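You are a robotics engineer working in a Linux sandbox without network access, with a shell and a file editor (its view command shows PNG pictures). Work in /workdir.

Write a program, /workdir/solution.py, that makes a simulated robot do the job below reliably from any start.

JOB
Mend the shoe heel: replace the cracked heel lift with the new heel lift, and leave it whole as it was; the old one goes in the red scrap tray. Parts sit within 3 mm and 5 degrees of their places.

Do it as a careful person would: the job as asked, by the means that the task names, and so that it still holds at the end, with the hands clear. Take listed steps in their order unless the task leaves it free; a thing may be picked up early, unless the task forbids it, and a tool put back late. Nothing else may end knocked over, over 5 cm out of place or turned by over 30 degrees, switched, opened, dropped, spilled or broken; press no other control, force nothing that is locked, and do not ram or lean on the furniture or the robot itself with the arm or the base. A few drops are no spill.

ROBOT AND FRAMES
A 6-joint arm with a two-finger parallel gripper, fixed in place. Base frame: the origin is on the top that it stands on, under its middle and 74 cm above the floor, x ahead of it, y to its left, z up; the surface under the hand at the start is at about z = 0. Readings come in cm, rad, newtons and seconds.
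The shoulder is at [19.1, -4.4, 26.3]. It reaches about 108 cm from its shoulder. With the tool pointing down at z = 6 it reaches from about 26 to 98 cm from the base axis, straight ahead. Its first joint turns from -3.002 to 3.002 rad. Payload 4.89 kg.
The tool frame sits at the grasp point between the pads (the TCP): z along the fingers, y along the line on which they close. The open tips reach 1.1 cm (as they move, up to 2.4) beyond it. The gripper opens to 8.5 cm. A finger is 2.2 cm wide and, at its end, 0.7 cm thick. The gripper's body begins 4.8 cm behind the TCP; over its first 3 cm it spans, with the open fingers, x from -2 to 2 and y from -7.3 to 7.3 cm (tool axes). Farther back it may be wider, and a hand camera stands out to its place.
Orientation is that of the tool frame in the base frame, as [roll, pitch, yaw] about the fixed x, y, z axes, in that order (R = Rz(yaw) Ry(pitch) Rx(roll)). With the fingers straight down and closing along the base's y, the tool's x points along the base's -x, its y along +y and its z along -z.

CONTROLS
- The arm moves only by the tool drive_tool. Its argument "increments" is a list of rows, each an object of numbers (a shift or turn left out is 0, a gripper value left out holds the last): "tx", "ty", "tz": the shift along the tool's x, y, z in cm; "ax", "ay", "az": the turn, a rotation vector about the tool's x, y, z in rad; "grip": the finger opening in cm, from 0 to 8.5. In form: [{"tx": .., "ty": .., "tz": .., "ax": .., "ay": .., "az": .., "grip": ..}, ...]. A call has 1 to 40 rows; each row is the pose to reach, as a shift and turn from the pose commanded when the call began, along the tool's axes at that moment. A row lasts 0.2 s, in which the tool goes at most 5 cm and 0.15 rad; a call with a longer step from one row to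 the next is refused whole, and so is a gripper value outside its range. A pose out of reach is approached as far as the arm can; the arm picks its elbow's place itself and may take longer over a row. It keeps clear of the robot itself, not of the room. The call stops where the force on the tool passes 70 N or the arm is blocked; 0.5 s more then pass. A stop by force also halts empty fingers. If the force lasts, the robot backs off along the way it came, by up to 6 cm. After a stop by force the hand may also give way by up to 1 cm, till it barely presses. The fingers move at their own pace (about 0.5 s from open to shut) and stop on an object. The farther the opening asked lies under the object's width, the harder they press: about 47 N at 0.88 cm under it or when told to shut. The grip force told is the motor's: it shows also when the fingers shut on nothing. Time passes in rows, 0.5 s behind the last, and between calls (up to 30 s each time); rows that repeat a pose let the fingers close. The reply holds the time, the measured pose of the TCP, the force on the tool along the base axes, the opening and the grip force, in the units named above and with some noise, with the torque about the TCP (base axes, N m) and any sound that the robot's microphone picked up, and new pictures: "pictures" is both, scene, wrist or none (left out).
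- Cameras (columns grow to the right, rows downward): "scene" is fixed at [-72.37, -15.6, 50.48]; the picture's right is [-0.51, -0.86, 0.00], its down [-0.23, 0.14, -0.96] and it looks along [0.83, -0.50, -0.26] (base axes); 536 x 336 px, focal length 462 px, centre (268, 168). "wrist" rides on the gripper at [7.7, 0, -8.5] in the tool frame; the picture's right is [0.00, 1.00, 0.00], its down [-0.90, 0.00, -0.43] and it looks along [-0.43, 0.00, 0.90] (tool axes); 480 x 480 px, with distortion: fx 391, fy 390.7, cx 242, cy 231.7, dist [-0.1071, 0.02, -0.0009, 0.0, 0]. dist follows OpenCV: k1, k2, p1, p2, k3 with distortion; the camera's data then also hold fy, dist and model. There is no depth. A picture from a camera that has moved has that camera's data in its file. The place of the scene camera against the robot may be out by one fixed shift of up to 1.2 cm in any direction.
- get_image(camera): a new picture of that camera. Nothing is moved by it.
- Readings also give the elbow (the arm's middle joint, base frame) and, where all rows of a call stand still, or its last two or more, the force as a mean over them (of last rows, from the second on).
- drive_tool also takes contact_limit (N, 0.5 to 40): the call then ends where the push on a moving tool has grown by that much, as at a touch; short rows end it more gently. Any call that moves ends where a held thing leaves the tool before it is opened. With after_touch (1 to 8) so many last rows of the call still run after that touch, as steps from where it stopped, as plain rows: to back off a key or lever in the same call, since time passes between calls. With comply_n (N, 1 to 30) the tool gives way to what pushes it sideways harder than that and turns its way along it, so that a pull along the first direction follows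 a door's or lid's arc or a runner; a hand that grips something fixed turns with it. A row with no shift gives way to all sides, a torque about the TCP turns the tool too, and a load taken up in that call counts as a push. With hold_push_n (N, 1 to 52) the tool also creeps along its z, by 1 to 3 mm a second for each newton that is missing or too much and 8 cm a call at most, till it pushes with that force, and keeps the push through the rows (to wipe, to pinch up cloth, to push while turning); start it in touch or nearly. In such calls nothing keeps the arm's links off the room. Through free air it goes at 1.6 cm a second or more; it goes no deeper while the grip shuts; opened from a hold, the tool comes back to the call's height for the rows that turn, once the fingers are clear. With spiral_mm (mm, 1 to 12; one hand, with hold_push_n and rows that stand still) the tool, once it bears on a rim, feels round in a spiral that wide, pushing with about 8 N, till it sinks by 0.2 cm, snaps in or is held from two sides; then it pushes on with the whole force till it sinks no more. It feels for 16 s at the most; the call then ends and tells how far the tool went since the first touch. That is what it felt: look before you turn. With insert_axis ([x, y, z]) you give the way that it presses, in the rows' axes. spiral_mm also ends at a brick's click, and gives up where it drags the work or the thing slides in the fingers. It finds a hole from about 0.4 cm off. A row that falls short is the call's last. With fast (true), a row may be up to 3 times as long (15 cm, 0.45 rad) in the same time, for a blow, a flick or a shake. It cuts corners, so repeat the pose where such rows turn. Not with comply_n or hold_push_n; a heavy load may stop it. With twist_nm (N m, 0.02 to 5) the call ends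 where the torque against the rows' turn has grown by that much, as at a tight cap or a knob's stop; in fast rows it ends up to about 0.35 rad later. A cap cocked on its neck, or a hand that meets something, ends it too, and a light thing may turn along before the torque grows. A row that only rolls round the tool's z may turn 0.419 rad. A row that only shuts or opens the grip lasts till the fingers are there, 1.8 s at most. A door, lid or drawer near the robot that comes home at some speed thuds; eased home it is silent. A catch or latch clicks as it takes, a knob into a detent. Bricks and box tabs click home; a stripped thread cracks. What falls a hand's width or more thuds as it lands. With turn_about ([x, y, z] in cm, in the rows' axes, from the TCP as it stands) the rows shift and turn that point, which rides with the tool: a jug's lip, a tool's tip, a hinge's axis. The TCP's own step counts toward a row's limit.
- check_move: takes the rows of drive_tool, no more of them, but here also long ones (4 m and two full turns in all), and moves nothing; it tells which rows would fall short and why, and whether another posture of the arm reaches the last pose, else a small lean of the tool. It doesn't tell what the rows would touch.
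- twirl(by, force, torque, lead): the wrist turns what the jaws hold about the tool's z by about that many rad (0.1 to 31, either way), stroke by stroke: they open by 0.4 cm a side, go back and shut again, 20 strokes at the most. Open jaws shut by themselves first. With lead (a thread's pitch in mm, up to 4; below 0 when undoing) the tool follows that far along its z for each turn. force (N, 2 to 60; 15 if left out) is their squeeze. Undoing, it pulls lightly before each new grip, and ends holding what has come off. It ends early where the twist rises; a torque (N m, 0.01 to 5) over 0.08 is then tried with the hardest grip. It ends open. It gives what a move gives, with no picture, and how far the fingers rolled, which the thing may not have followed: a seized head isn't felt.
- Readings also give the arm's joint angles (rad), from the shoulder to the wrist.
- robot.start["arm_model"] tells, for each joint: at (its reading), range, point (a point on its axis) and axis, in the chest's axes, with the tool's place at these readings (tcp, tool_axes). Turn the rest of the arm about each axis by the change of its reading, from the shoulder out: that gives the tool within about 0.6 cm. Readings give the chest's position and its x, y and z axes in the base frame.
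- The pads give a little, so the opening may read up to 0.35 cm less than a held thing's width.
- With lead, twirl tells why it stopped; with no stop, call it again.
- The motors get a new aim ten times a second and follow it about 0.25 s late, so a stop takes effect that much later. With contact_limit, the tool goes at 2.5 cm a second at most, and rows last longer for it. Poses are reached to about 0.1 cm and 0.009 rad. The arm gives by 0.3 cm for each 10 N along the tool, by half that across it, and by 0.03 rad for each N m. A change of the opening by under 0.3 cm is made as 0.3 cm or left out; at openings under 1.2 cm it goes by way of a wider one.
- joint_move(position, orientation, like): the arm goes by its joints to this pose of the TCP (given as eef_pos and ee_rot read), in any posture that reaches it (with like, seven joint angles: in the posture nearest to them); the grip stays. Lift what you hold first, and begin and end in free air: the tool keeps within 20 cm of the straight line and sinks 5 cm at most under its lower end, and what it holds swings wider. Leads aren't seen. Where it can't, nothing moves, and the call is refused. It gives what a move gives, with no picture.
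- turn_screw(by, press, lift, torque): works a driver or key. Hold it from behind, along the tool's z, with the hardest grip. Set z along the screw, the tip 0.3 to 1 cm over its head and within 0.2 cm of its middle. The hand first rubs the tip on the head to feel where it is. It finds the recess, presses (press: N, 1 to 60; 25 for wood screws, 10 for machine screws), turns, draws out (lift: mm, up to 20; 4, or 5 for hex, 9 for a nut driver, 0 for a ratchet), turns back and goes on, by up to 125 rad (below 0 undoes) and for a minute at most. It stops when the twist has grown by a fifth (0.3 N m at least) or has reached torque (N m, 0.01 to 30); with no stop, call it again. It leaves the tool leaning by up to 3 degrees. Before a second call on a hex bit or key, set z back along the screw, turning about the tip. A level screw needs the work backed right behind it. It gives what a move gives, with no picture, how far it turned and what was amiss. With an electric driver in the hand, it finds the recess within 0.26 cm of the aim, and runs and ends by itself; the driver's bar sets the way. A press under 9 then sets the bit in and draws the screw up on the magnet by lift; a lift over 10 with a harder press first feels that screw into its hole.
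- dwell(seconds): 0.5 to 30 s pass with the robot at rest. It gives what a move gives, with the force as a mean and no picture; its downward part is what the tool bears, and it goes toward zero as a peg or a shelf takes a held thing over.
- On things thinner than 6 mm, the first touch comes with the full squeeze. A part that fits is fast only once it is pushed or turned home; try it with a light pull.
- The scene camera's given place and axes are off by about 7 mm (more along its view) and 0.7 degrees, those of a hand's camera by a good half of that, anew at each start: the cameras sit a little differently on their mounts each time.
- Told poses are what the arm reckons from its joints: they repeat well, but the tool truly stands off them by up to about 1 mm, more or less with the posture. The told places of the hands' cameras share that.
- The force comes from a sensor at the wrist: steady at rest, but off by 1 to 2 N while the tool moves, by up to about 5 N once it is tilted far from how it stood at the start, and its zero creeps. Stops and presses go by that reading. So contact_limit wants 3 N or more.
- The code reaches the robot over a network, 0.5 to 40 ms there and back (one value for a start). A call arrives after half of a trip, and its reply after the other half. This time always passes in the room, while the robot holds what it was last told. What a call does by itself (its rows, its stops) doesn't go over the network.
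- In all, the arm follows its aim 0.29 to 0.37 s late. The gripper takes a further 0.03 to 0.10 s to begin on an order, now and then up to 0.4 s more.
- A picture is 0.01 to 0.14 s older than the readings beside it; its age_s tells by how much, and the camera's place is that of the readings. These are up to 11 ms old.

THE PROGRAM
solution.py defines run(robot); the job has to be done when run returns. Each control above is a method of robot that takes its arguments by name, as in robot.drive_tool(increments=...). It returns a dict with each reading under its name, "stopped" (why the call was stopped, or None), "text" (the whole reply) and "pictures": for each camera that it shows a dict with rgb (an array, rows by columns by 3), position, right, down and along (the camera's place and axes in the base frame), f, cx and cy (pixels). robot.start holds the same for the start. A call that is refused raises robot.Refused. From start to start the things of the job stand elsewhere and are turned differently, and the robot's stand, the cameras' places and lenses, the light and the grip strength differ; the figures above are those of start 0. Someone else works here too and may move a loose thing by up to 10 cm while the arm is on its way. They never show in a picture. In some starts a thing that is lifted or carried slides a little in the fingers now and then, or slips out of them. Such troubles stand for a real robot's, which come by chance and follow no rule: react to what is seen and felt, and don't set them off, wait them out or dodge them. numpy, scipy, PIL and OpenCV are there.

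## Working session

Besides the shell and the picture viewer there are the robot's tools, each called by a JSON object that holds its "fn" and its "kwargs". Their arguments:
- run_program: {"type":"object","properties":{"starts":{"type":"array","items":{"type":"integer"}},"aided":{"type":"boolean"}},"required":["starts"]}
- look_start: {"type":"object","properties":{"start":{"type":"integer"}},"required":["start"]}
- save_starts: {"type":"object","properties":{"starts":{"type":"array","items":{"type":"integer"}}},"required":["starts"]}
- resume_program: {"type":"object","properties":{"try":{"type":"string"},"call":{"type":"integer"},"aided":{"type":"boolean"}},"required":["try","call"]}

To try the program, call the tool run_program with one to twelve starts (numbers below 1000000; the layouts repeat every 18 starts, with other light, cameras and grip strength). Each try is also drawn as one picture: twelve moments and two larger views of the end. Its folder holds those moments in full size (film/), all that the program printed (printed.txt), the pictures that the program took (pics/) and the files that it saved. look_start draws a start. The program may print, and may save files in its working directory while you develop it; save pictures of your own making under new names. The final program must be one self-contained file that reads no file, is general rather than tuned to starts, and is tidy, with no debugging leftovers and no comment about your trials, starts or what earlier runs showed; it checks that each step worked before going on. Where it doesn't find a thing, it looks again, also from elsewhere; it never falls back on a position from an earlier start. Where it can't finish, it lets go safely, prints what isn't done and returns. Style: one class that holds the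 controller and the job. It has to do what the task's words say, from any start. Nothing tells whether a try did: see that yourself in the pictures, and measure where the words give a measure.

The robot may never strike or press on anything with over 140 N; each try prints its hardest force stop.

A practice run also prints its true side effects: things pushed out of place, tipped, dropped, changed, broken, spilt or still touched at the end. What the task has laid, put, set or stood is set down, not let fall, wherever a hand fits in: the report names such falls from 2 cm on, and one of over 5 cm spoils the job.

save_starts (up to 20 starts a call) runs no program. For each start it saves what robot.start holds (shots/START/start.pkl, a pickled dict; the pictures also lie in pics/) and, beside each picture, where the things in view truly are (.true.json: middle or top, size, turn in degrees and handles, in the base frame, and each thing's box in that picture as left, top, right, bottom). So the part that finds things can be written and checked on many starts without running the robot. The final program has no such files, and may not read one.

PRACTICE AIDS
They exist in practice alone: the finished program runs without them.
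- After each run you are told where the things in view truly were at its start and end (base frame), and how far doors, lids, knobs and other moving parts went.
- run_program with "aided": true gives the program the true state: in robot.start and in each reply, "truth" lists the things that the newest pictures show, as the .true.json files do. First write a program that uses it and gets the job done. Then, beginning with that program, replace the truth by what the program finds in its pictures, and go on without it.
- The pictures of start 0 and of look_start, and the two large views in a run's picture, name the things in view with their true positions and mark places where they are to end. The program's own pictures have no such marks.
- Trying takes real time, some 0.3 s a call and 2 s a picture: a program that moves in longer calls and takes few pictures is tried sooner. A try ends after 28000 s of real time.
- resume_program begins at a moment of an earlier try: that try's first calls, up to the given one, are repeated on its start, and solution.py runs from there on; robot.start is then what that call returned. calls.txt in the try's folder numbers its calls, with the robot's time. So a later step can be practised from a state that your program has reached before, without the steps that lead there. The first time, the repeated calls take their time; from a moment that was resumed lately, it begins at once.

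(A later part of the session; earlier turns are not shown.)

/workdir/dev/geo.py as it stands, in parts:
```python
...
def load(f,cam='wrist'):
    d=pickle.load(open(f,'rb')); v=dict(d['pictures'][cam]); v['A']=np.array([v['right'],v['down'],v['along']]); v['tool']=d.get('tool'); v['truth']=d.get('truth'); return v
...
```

```bash
cd /workdir && cat dev/spy.py dev/build.sh dev/tile.py dev/geo.py && ls runs | tail -30 && nproc
```

```text
# ---------------- development wrapper ----------------
import pickle as _pk, time as _time, traceback as _tb
_log = open('log.txt', 'w')
_S = SimpleNamespace(n=0, t=0.0, depth=0, truth={}, job=None)
def _fmt(x):
    if isinstance(x, np.ndarray) and x.shape == (4, 4):
        j = _S.job
        if j is not None and j.shoe is not None and np.linalg.norm(x[:3, 3]) > 15:
            x = between(j.shoe, x); tag = 'S'
        else: tag = 'B'
        return tag + '[%.2f %.2f %.2f|%.1f %.1f %.1f]' % (*x[:3, 3], *np.degrees(angles(x)))
    if isinstance(x, np.ndarray): return str(x.round(2)) if x.size < 7 else 'arr%s' % (x.shape,)
    if isinstance(x, (float, np.floating)): return '%.2f' % x
    if isinstance(x, SimpleNamespace): return 'view%s' % getattr(x, 'n', '')
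    if isinstance(x, (list, tuple)): return '(' + ', '.join(_fmt(y) for y in x[:8]) + ')'
    if callable(x): return x.__name__
    return str(x)
def _say(*a):
    _log.write('%3d %5.0f ' % (_S.n, _S.t) + ' ' * _S.depth + ' '.join(a) + '\n'); _log.flush()
class _Spy:
    def __init__(s, r):
        s.r = r; s.start = r.start; s.Refused = r.Refused
        _pk.dump(dict(r.start), open('start.pkl', 'wb'))
    def __getattr__(s, name):
        f = getattr(s.r, name)
        def g(**k):
            out = f(**k); _S.n += 1; _S.t = out.get('time_s', _S.t)
            for t in out.get('truth') or []:
                if 'centre' in t and ('heel' in t['name'] or 'tray' in t['name']):
                    v = (t['centre'], t['yaw'], t.get('tilt'))
                    if name == 'get_image' and _S.truth.get(t['name']) != v:
                        _S.truth[t['name']] = v
                        _say('   TRUTH', t['name'], _fmt(pose(np.add(t['centre'], (0, 0, t['size'][2] / 2)), np.radians(t['yaw']))), str(v))
            if name == 'get_image':
                j = _S.job
                _pk.dump(dict(pictures=out['pictures'], truth=out.get('truth'), tool={a: b for a, b in j.state.items() if a != 'pictures'},
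                              job={a: getattr(j, a) for a in ('mount', 'shoe', 'held', 'in_hand', 'places', 'tray')}), open('v%03d.pkl' % _S.n, 'wb'))
            elif name != 'check_move':
                extra = [x[:70] for x in out['text'].split('\n') if x.startswith(('heard', 'stopped', 'out of'))]
                if extra or abs(np.array(out['wrist_force'])).max() > 6:
                    _say('   *', name, _fmt(pose(out['eef_pos'], *out['ee_rot'][::-1]) @ HAND_TO_TOOL), 'F', str(out['wrist_force']), 'w', str(out['gripper_width']), str(out['grasp_force']), str(extra))
            return out
        return g
def _wrap(f, name, method):
    def g(*a, **k):
        shown = a[1:] if method else a
        head = name + _fmt(shown)
        if name in _OPEN: _say(head); _S.depth += 1
        t = _time.process_time()
        try: out = f(*a, **k)
        except Exception as e:
            if name in _OPEN: _S.depth -= 1
            _say(name, 'RAISED', repr(e)); raise
        if name in _OPEN: _S.depth -= 1
        if name == 'look': out.n = _S.n; return out
        dt = _time.process_time() - t
        if name not in _OPEN or out is not None: _say(name if name in _OPEN else head, '->', _fmt(out), '(%.1fs)' % dt if dt > 1 else '')
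        if name == 'calibrate': _say('mount', _fmt(a[0].mount), 'scenery', str(len(a[0].scenery))); np.save('scenery.npy', a[0].scenery)
        if name in ('find_shoe', 'measure_heel', 'survey'): _say('shoe', str(a[0].shoe[:3, 3].round(2)), '%.1f' % np.degrees(angles(a[0].shoe)[0]))
        return out
    return g
_QUIET = {'hand', 'table', 'last_joint_at', 'rows_to', 'can_reach', 'drive', 'move', 'set_fingers', 'rise', 'travel', 'station', 'shoe_hints', 'clearance', 'obstacles', 'feel', 'run', 'layer', 'is_bare', 'search_points', 'levels', 'room_for', 'heard'}
_LEAF = {'look', 'match_shoe', 'look_from_above', 'calibrate', 'touch_heel', 'look_at'}
_OPEN = set()
for _n, _f in list(vars(HeelMender).items()):
    if _n.startswith('_') or _n in _QUIET: continue
    if _n not in _LEAF: _OPEN.add(_n)
    if isinstance(_f, staticmethod): setattr(HeelMender, _n, staticmethod(_wrap(_f.__func__, _n, False)))
    elif callable(_f): setattr(HeelMender, _n, _wrap(_f, _n, True))
_fit = fit_lift
def fit_lift(views, guess, *a, **k):
    out = _fit(views, guess, *a, **k); _say('fit', _fmt(views), _fmt(guess), '->', _fmt(out)); return out
def run(robot):
    _S.job = HeelMender(_Spy(robot))
    _S.job.run()
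cd /workdir; cat src.py dev/spy.py > solution.py; python3 -m py_compile solution.py
import sys,cv2,numpy as np
out,cols,scale=sys.argv[1],int(sys.argv[2]),float(sys.argv[3])
ims=[cv2.imread(f) for f in sys.argv[4:]]
ims=[cv2.resize(i,None,fx=scale,fy=scale,interpolation=cv2.INTER_CUBIC if scale>1 else cv2.INTER_AREA) for i in ims]
H=max(i.shape[0] for i in ims);W=max(i.shape[1] for i in ims)
rows=(len(ims)+cols-1)//cols
o=np.zeros((rows*H,cols*W,3),np.uint8)
for k,i in enumerate(ims):
    o[k//cols*H:k//cols*H+i.shape[0],k%cols*W:k%cols*W+i.shape[1]]=i
    cv2.putText(o,'/'.join(sys.argv[4+k].split('/')[-2:])[:-4],(k%cols*W+3,k//cols*H+14),0,0.45,(0,255,255),1)
cv2.imwrite(out,o)
import pickle, numpy as np, cv2
from scipy.spatial.transform import Rotation as Rot
from scipy.optimize import least_squares
def load(f,cam='wrist'):
    d=pickle.load(open(f,'rb')); v=dict(d['pictures'][cam]); v['A']=np.array([v['right'],v['down'],v['along']]); v['tool']=d.get('tool'); v['truth']=d.get('truth'); return v
def proj(v,P,c=np.zeros(6)):
    Q=((P-v['position'])@v['A'].T-c[:3])@Rot.from_rotvec(c[3:]).as_matrix()
    x,y=Q[...,0]/Q[...,2],Q[...,1]/Q[...,2]
    k1,k2,p1,p2,k3=v.get('dist',np.zeros(5)); r=x*x+y*y; s=1+r*(k1+r*(k2+r*k3))
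    return np.stack([v['cx']+v['f']*(x*s+2*p1*x*y+p2*(r+2*x*x)),v['cy']+v.get('fy',v['f'])*(y*s+p1*(r+2*y*y)+2*p2*x*y)],-1)
def ray(v,q,c=np.zeros(6)):
    K=np.array([[v['f'],0,v['cx']],[0,v.get('fy',v['f']),v['cy']],[0,0,1]])
    n=cv2.undistortPoints(np.array(q,float).reshape(-1,1,2),K,np.array(v.get('dist',np.zeros(5)),float)).reshape(-1,2)
    d=np.c_[n,np.ones(len(n))]@Rot.from_rotvec(c[3:]).as_matrix().T@v['A']
    return v['position']+c[:3]@v['A'],d/np.linalg.norm(d,axis=1)[:,None]
def tri(os,ds):
    M=sum(np.eye(3)-np.outer(d,d) for d in ds); b=sum((np.eye(3)-np.outer(d,d))@o for o,d in zip(os,ds)); return np.linalg.solve(M,b)
def rect(v,o,eu,ev,hu,hv,res,c):
    a,b=np.meshgrid(np.arange(-hu,hu+1e-6,res),np.arange(hv,-hv-1e-6,-res))
    q=proj(v,o+a[...,None]*eu+b[...,None]*ev,c).astype(np.float32)
    return cv2.remap(v['rgb'],q[...,0],q[...,1],cv2.INTER_CUBIC)
002_start1
003_start2
004_start0
005_start0
006_start2
007_start2
008_start2
009_start0
009_start1
009_start10
009_start13
009_start14
009_start15
009_start16
009_start3
009_start6
2
```

```bash
cd /workdir && ls runs/009_start0 runs/009_start0/pics runs/005_start0 | head -120; cat runs/009_start0/log.txt; cat runs/009_start0/printed.txt | head -20
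```

```text
runs/005_start0:
calls.txt
film
film.png
grip0.pkl
grip0.png
grip1.pkl
grip1.png
grip2.pkl
grip2.png
grip3.pkl
grip3.png
held0.pkl
held0.png
held1.pkl
held1.png
held2.pkl
held2.png
held3.pkl
held3.png
low0.pkl
low0.png
low1.pkl
low1.png
low2.pkl
low2.png
low3.pkl
low3.png
over0.pkl
over0.png
over1.pkl
over1.png
over2.pkl
over2.png
over3.pkl
over3.png
pics
pins0.pkl
pins0.png
pins1.pkl
pins1.png
printed.txt
put0.pkl
put0.png
put1.pkl
put1.png
put2.pkl
put2.png
put3.pkl
put3.png
solution.py

runs/009_start0:
calls.txt
film
film.png
log.txt
pics
printed.txt
scenery.npy
solution.py
start.pkl
v003.pkl
v006.pkl
v009.pkl
v012.pkl
v015.pkl
v018.pkl
v021.pkl
v024.pkl
v027.pkl

runs/009_start0/pics:
000_scene.json
000_scene.png
000_wrist.json
000_wrist.png
003_wrist.json
003_wrist.png
006_wrist.json
006_wrist.png
010_wrist.json
010_wrist.png
014_wrist.json
014_wrist.png
017_wrist.json
017_wrist.png
021_wrist.json
021_wrist.png
024_wrist.json
024_wrist.png
028_wrist.json
028_wrist.png
031_wrist.json
031_wrist.png
  0     0 survey()
  0     0  find_shoe()
  3     3      TRUTH new heel lift B[23.60 -54.10 1.00|148.0 0.0 0.0] ([23.6, -54.1, 0.5], 148.0, 0)
  3     3      TRUTH pale heel lift B[30.90 -60.90 13.80|-90.0 0.0 0.0] ([30.9, -60.9, 13.3], -90.0, 0)
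  3     3      TRUTH dark heel lift B[30.90 -60.90 14.80|-90.0 0.0 0.0] ([30.9, -60.9, 14.3], -90.0, 0)
  3     3      TRUTH black rubber heel tip B[30.90 -60.90 15.80|-90.0 0.0 0.0] ([30.9, -60.9, 15.3], -90.0, 0)
  3     3      TRUTH cracked heel lift B[30.90 -60.90 12.80|-90.0 0.0 0.0] ([30.9, -60.9, 12.3], -90.0, 0)
  3     3   look_from_above([ 30.29 -67.48   8.84]) -> (view3) 
  3     3   match_shoe((view3), [ 30.29 -67.48   8.84], 30, arr(9,), arr(45,), 0.70) -> (0.80, B[30.99 -61.88 13.64|-88.0 0.0 0.0]) 
  6     5   look_from_above([ 31.27 -69.87  13.64]) -> (view6) 
  6     5   match_shoe((view3, view6), [ 30.99 -61.88  13.64], 10, arr(15,), arr(13,), 0.40) -> (0.88, B[30.59 -61.48 14.64|-90.0 0.0 0.0]) 
  6     5  shoe [ 30.59 -61.48  -1.16] -90.0
  6     5  circle_heel()
  9     8      TRUTH red scrap tray S[16.52 -10.19 3.56|0.0 0.0 0.0] ([20.4, -78.0, 1.2], -90.0, 0)
 27    28  circle_heel -> (view9, view12, view15, view18, view21, view24, view27) 
 27    28  calibrate((view3, view6, view9, view12, view15, view18, view21, view24)) -> None (1.3s)
 27    28  mount B[0.36 -0.00 -0.72|-0.2 0.1 -0.1] scenery 283
 27    28  measure_heel((view9, view12, view15, view18, view21, view24, view27))
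 27    28   match_shoe((view9, view12, view15, view18, view21, view24, view27), [ 30.59 -61.48  14.64], 2.50, arr(11,), arr(7,), 0.20) -> (0.77, S[-0.60 0.40 16.80|0.0 0.0 0.0]) (1.2s)
 27    28   fit (view9, view12, view15, view18, view21, view24, view27) S[-0.60 0.40 16.80|0.0 0.0 0.0] -> (0.95, S[-0.55 0.35 17.12|-0.0 0.0 -0.0])
 27    28   fit (view9, view12, view15, view18, view21, view24, view27) S[-0.55 0.35 17.12|-0.0 0.0 -0.0] -> (0.95, S[-0.55 0.35 17.12|-0.0 0.0 -0.0])
 27    28  shoe [ 30.94 -60.93   0.16] -90.0
 30    42     * drive_tool S[0.11 -0.02 18.09|-0.1 -0.1 0.3] F [0.6, 0.5, 1.3] w 1.48 0.1 ['stopped in row 19: the force on the tool changed by as much as was ask']
 30    42  touch_heel() -> 15.79 
 32    45 shoe [ 3.094e+01 -6.093e+01 -1.000e-02] -90.0
```

View /workdir/start0/pics/000_scene.png

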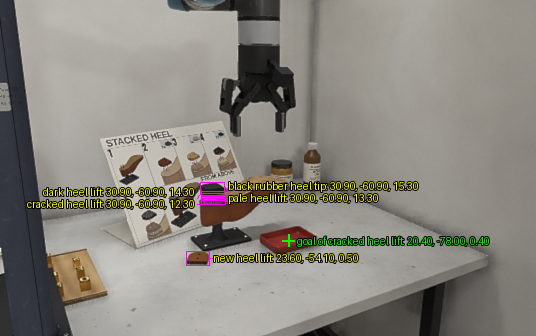

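```bash
cd /workdir && R=runs/005_start0; python3 dev/tile.py view/a.png 4 0.75 $R/over0.png $R/grip0.png $R/held0.png $R/put0.png $R/over1.png $R/held1.png $R/low1.png $R/put1.png $R/over2.png $R/held3.png $R/pins0.png $R/put3.png; python3 dev/tile.py view/b.png 5 0.6 runs/009_start0/pics/0{03,06,10,14,17,21,24,28,31}_wrist.png
```

```text
(no output)
```

View /workdir/view/a.png

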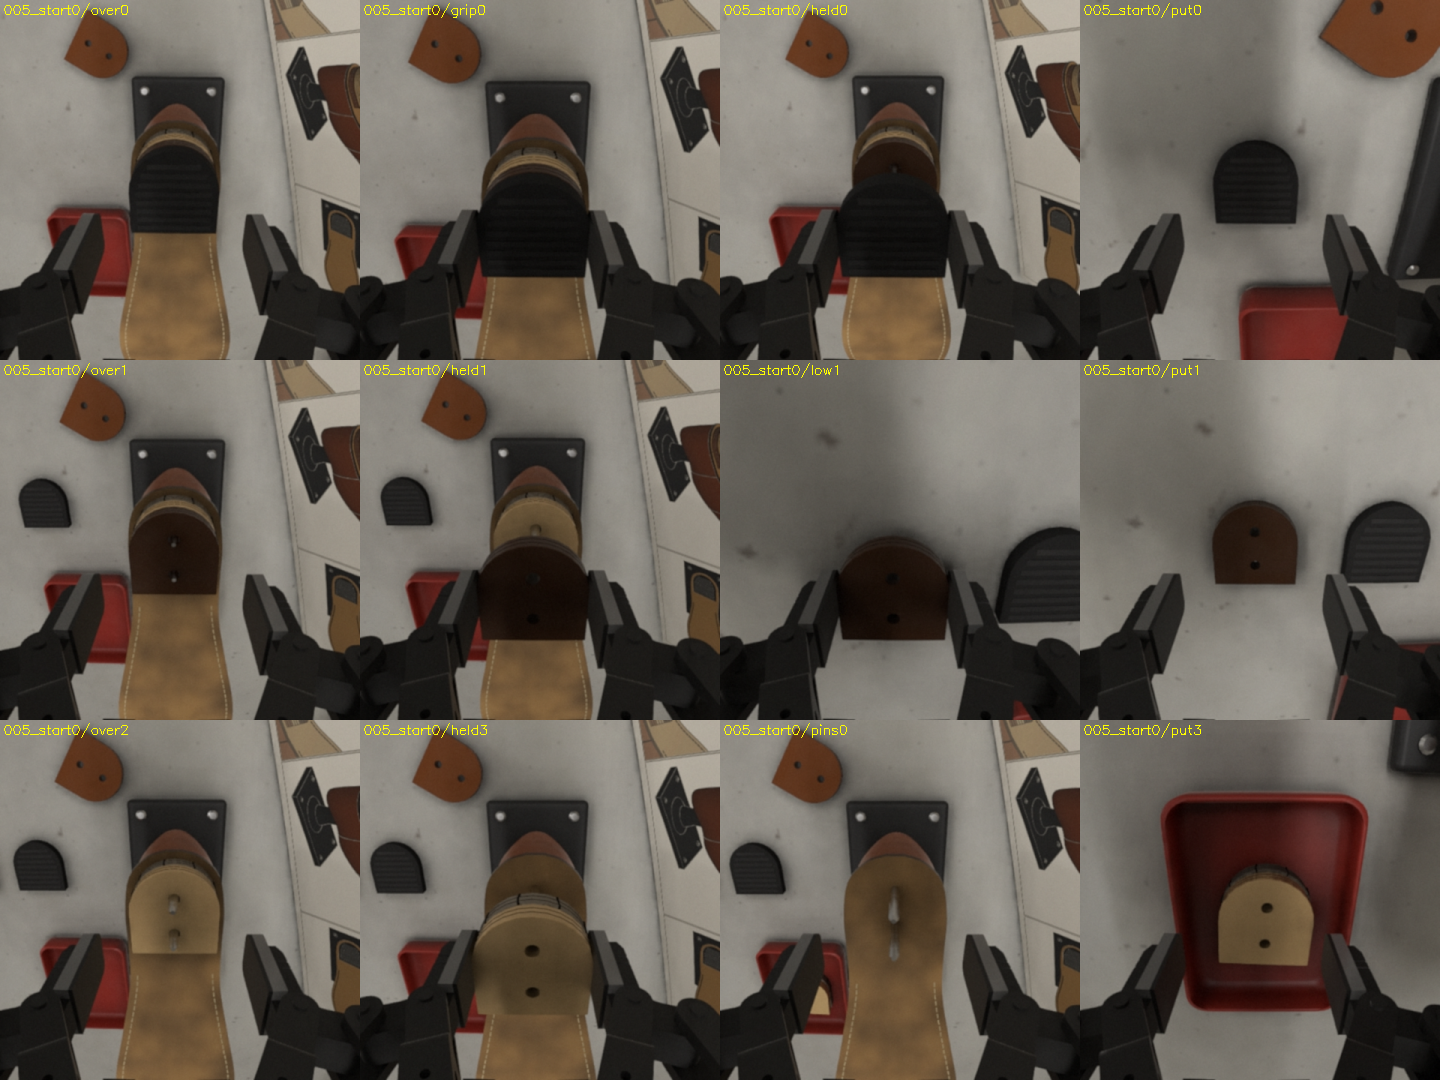

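View /workdir/view/b.png

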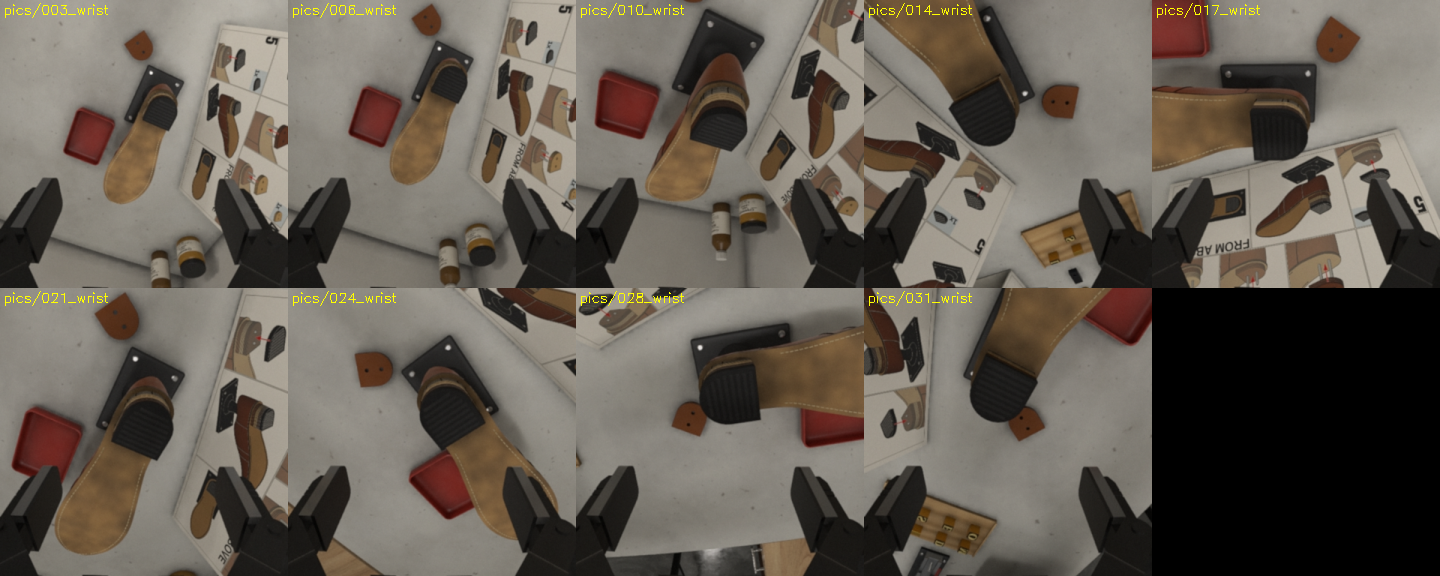

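```bash
cd /workdir && grep -h -i -E "left the tool|heard|sank" runs/00[4-8]*/printed.txt | cut -c1-330 | head -12; python3 - <<'E'
import pickle
d=pickle.load(open('runs/009_start0/v027.pkl','rb'))
print({k:(v if k not in('text','truth') else '...') for k,v in d['tool'].items()})
print(d['tool']['text'])
print(d['truth'][:3])
E
```

```text
pull 1.0 t 14.8 pos [30.93, -60.96, 18.2] cmd [ 30.9  -60.9   18.18] rot [-3.138, 0.002, 1.567] F [0.7, -0.5, -0.2] M [0.06, 0.1, -0.01] w 5.0 gf 27.9  ['heard: pop']
pulled at 0.05 -0.03 19.67 F -0.5 -0.2 -1.2 4.99 44.0  ['heard: pop']
pulled at -0.04 -0.01 19.72 F 0.5 0.2 -0.7 4.99 43.8  ['heard: pop']
push at 0.01 0.04 17.14 F -9.1 -1.9 31.4 4.99 43.3  ['heard: snap']
pulled at 0.00 0.05 20.41 F 0.4 -0.4 -1.9 4.99 43.2  ['heard: pop']
spiral at 0.01 -0.03 16.16 F -0.1 0.8 1.1 4.99 43.5 3: it sank and bears again, or is h []
81.9 ['chest position: [0.01, 0.01, 26.31]', 'chest axes: [[1.0, 0.0, 0.0], [0.0, 1.0, 0.0], [0.0, 0.0, 1.0]]', 'stopped in row 3: it sank and bears again, or is held from two sides; the commanded pose is now the measured one']
spiral at 0.01 0.06 16.16 F -0.0 -0.7 1.3 4.99 43.5 3: it sank and bears again, or is h []
94.7 ['chest position: [0.01, 0.01, 26.31]', 'chest axes: [[1.0, 0.0, 0.0], [0.0, 1.0, 0.0], [0.0, 0.0, 1.0]]', 'stopped in row 3: it sank and bears again, or is held from two sides; the commanded pose is now the measured one']
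spiral at -0.07 0.05 16.16 F 0.2 0.2 0.3 4.99 43.3 3: it sank and bears again, or is h []
109.5 ['chest position: [0.01, 0.01, 26.31]', 'chest axes: [[1.0, 0.0, 0.0], [0.0, 1.0, 0.0], [0.0, 0.0, 1.0]]', 'stopped in row 3: it sank and bears again, or is held from two sides; the commanded pose is now the measured one']
{'stopped': None, 'text': '...', 'time_s': 28.1, 'eef_pos': [29.69, -59.68, 26.38], 'ee_rot': [3.136, 0.002, -1.107], 'wrist_force': [0.4, 0.4, -0.5], 'mean force': [0.58, 0.14, -0.48], 'moment': [-0.09, 0.06, 0.01], 'gripper_width': 8.52, 'grasp_force': 0.0, 'joint angles': [-1.401, 0.4, 0.0, 1.56, 1.96, 1.576, 2.847], 'elbow': [9.51, -16.19, 65.53], "joints allow a turn about the tool's z of": [0.175, -5.76], 'chest position': [-0.01, -0.02, 26.31], 'chest axes': [[1.0, 0.0, 0.0], [0.0, 1.0, 0.0], [0.0, 0.0, 1.0]], 'truth': '...'}
time_s: 28.1
eef_pos: [29.69, -59.68, 26.38]
ee_rot: [3.136, 0.002, -1.107]
wrist_force: [0.4, 0.4, -0.5]
mean force: [0.58, 0.14, -0.48]
moment: [-0.09, 0.06, 0.01]
gripper_width: 8.52
grasp_force: 0.0
joint angles: [-1.401, 0.4, 0.0, 1.56, 1.96, 1.576, 2.847]
elbow: [9.51, -16.19, 65.53]
joints allow a turn about the tool's z of: [0.175, -5.76]
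chest position: [-0.01, -0.02, 26.31]
chest axes: [[1.0, 0.0, 0.0], [0.0, 1.0, 0.0], [0.0, 0.0, 1.0]]
[{'name': 'new heel lift', 'centre': [23.6, -54.1, 0.5], 'size': [5.2, 5.0, 1.0], 'yaw': 148.0, 'tilt': 0, 'foot_top_z': [0.0, 1.0]}, {'name': 'pale heel lift', 'centre': [30.9, -60.9, 13.3], 'size': [5.2, 5.0, 1.0], 'yaw': -90.0, 'tilt': 0, 'foot_top_z': [12.8, 13.8]}, {'name': 'dark heel lift', 'centre': [30.9, -60.9, 14.3], 'size': [5.2, 5.0, 1.0], 'yaw': -90.0, 'tilt': 0, 'foot_top_z': [13.8, 14.8]}]
```

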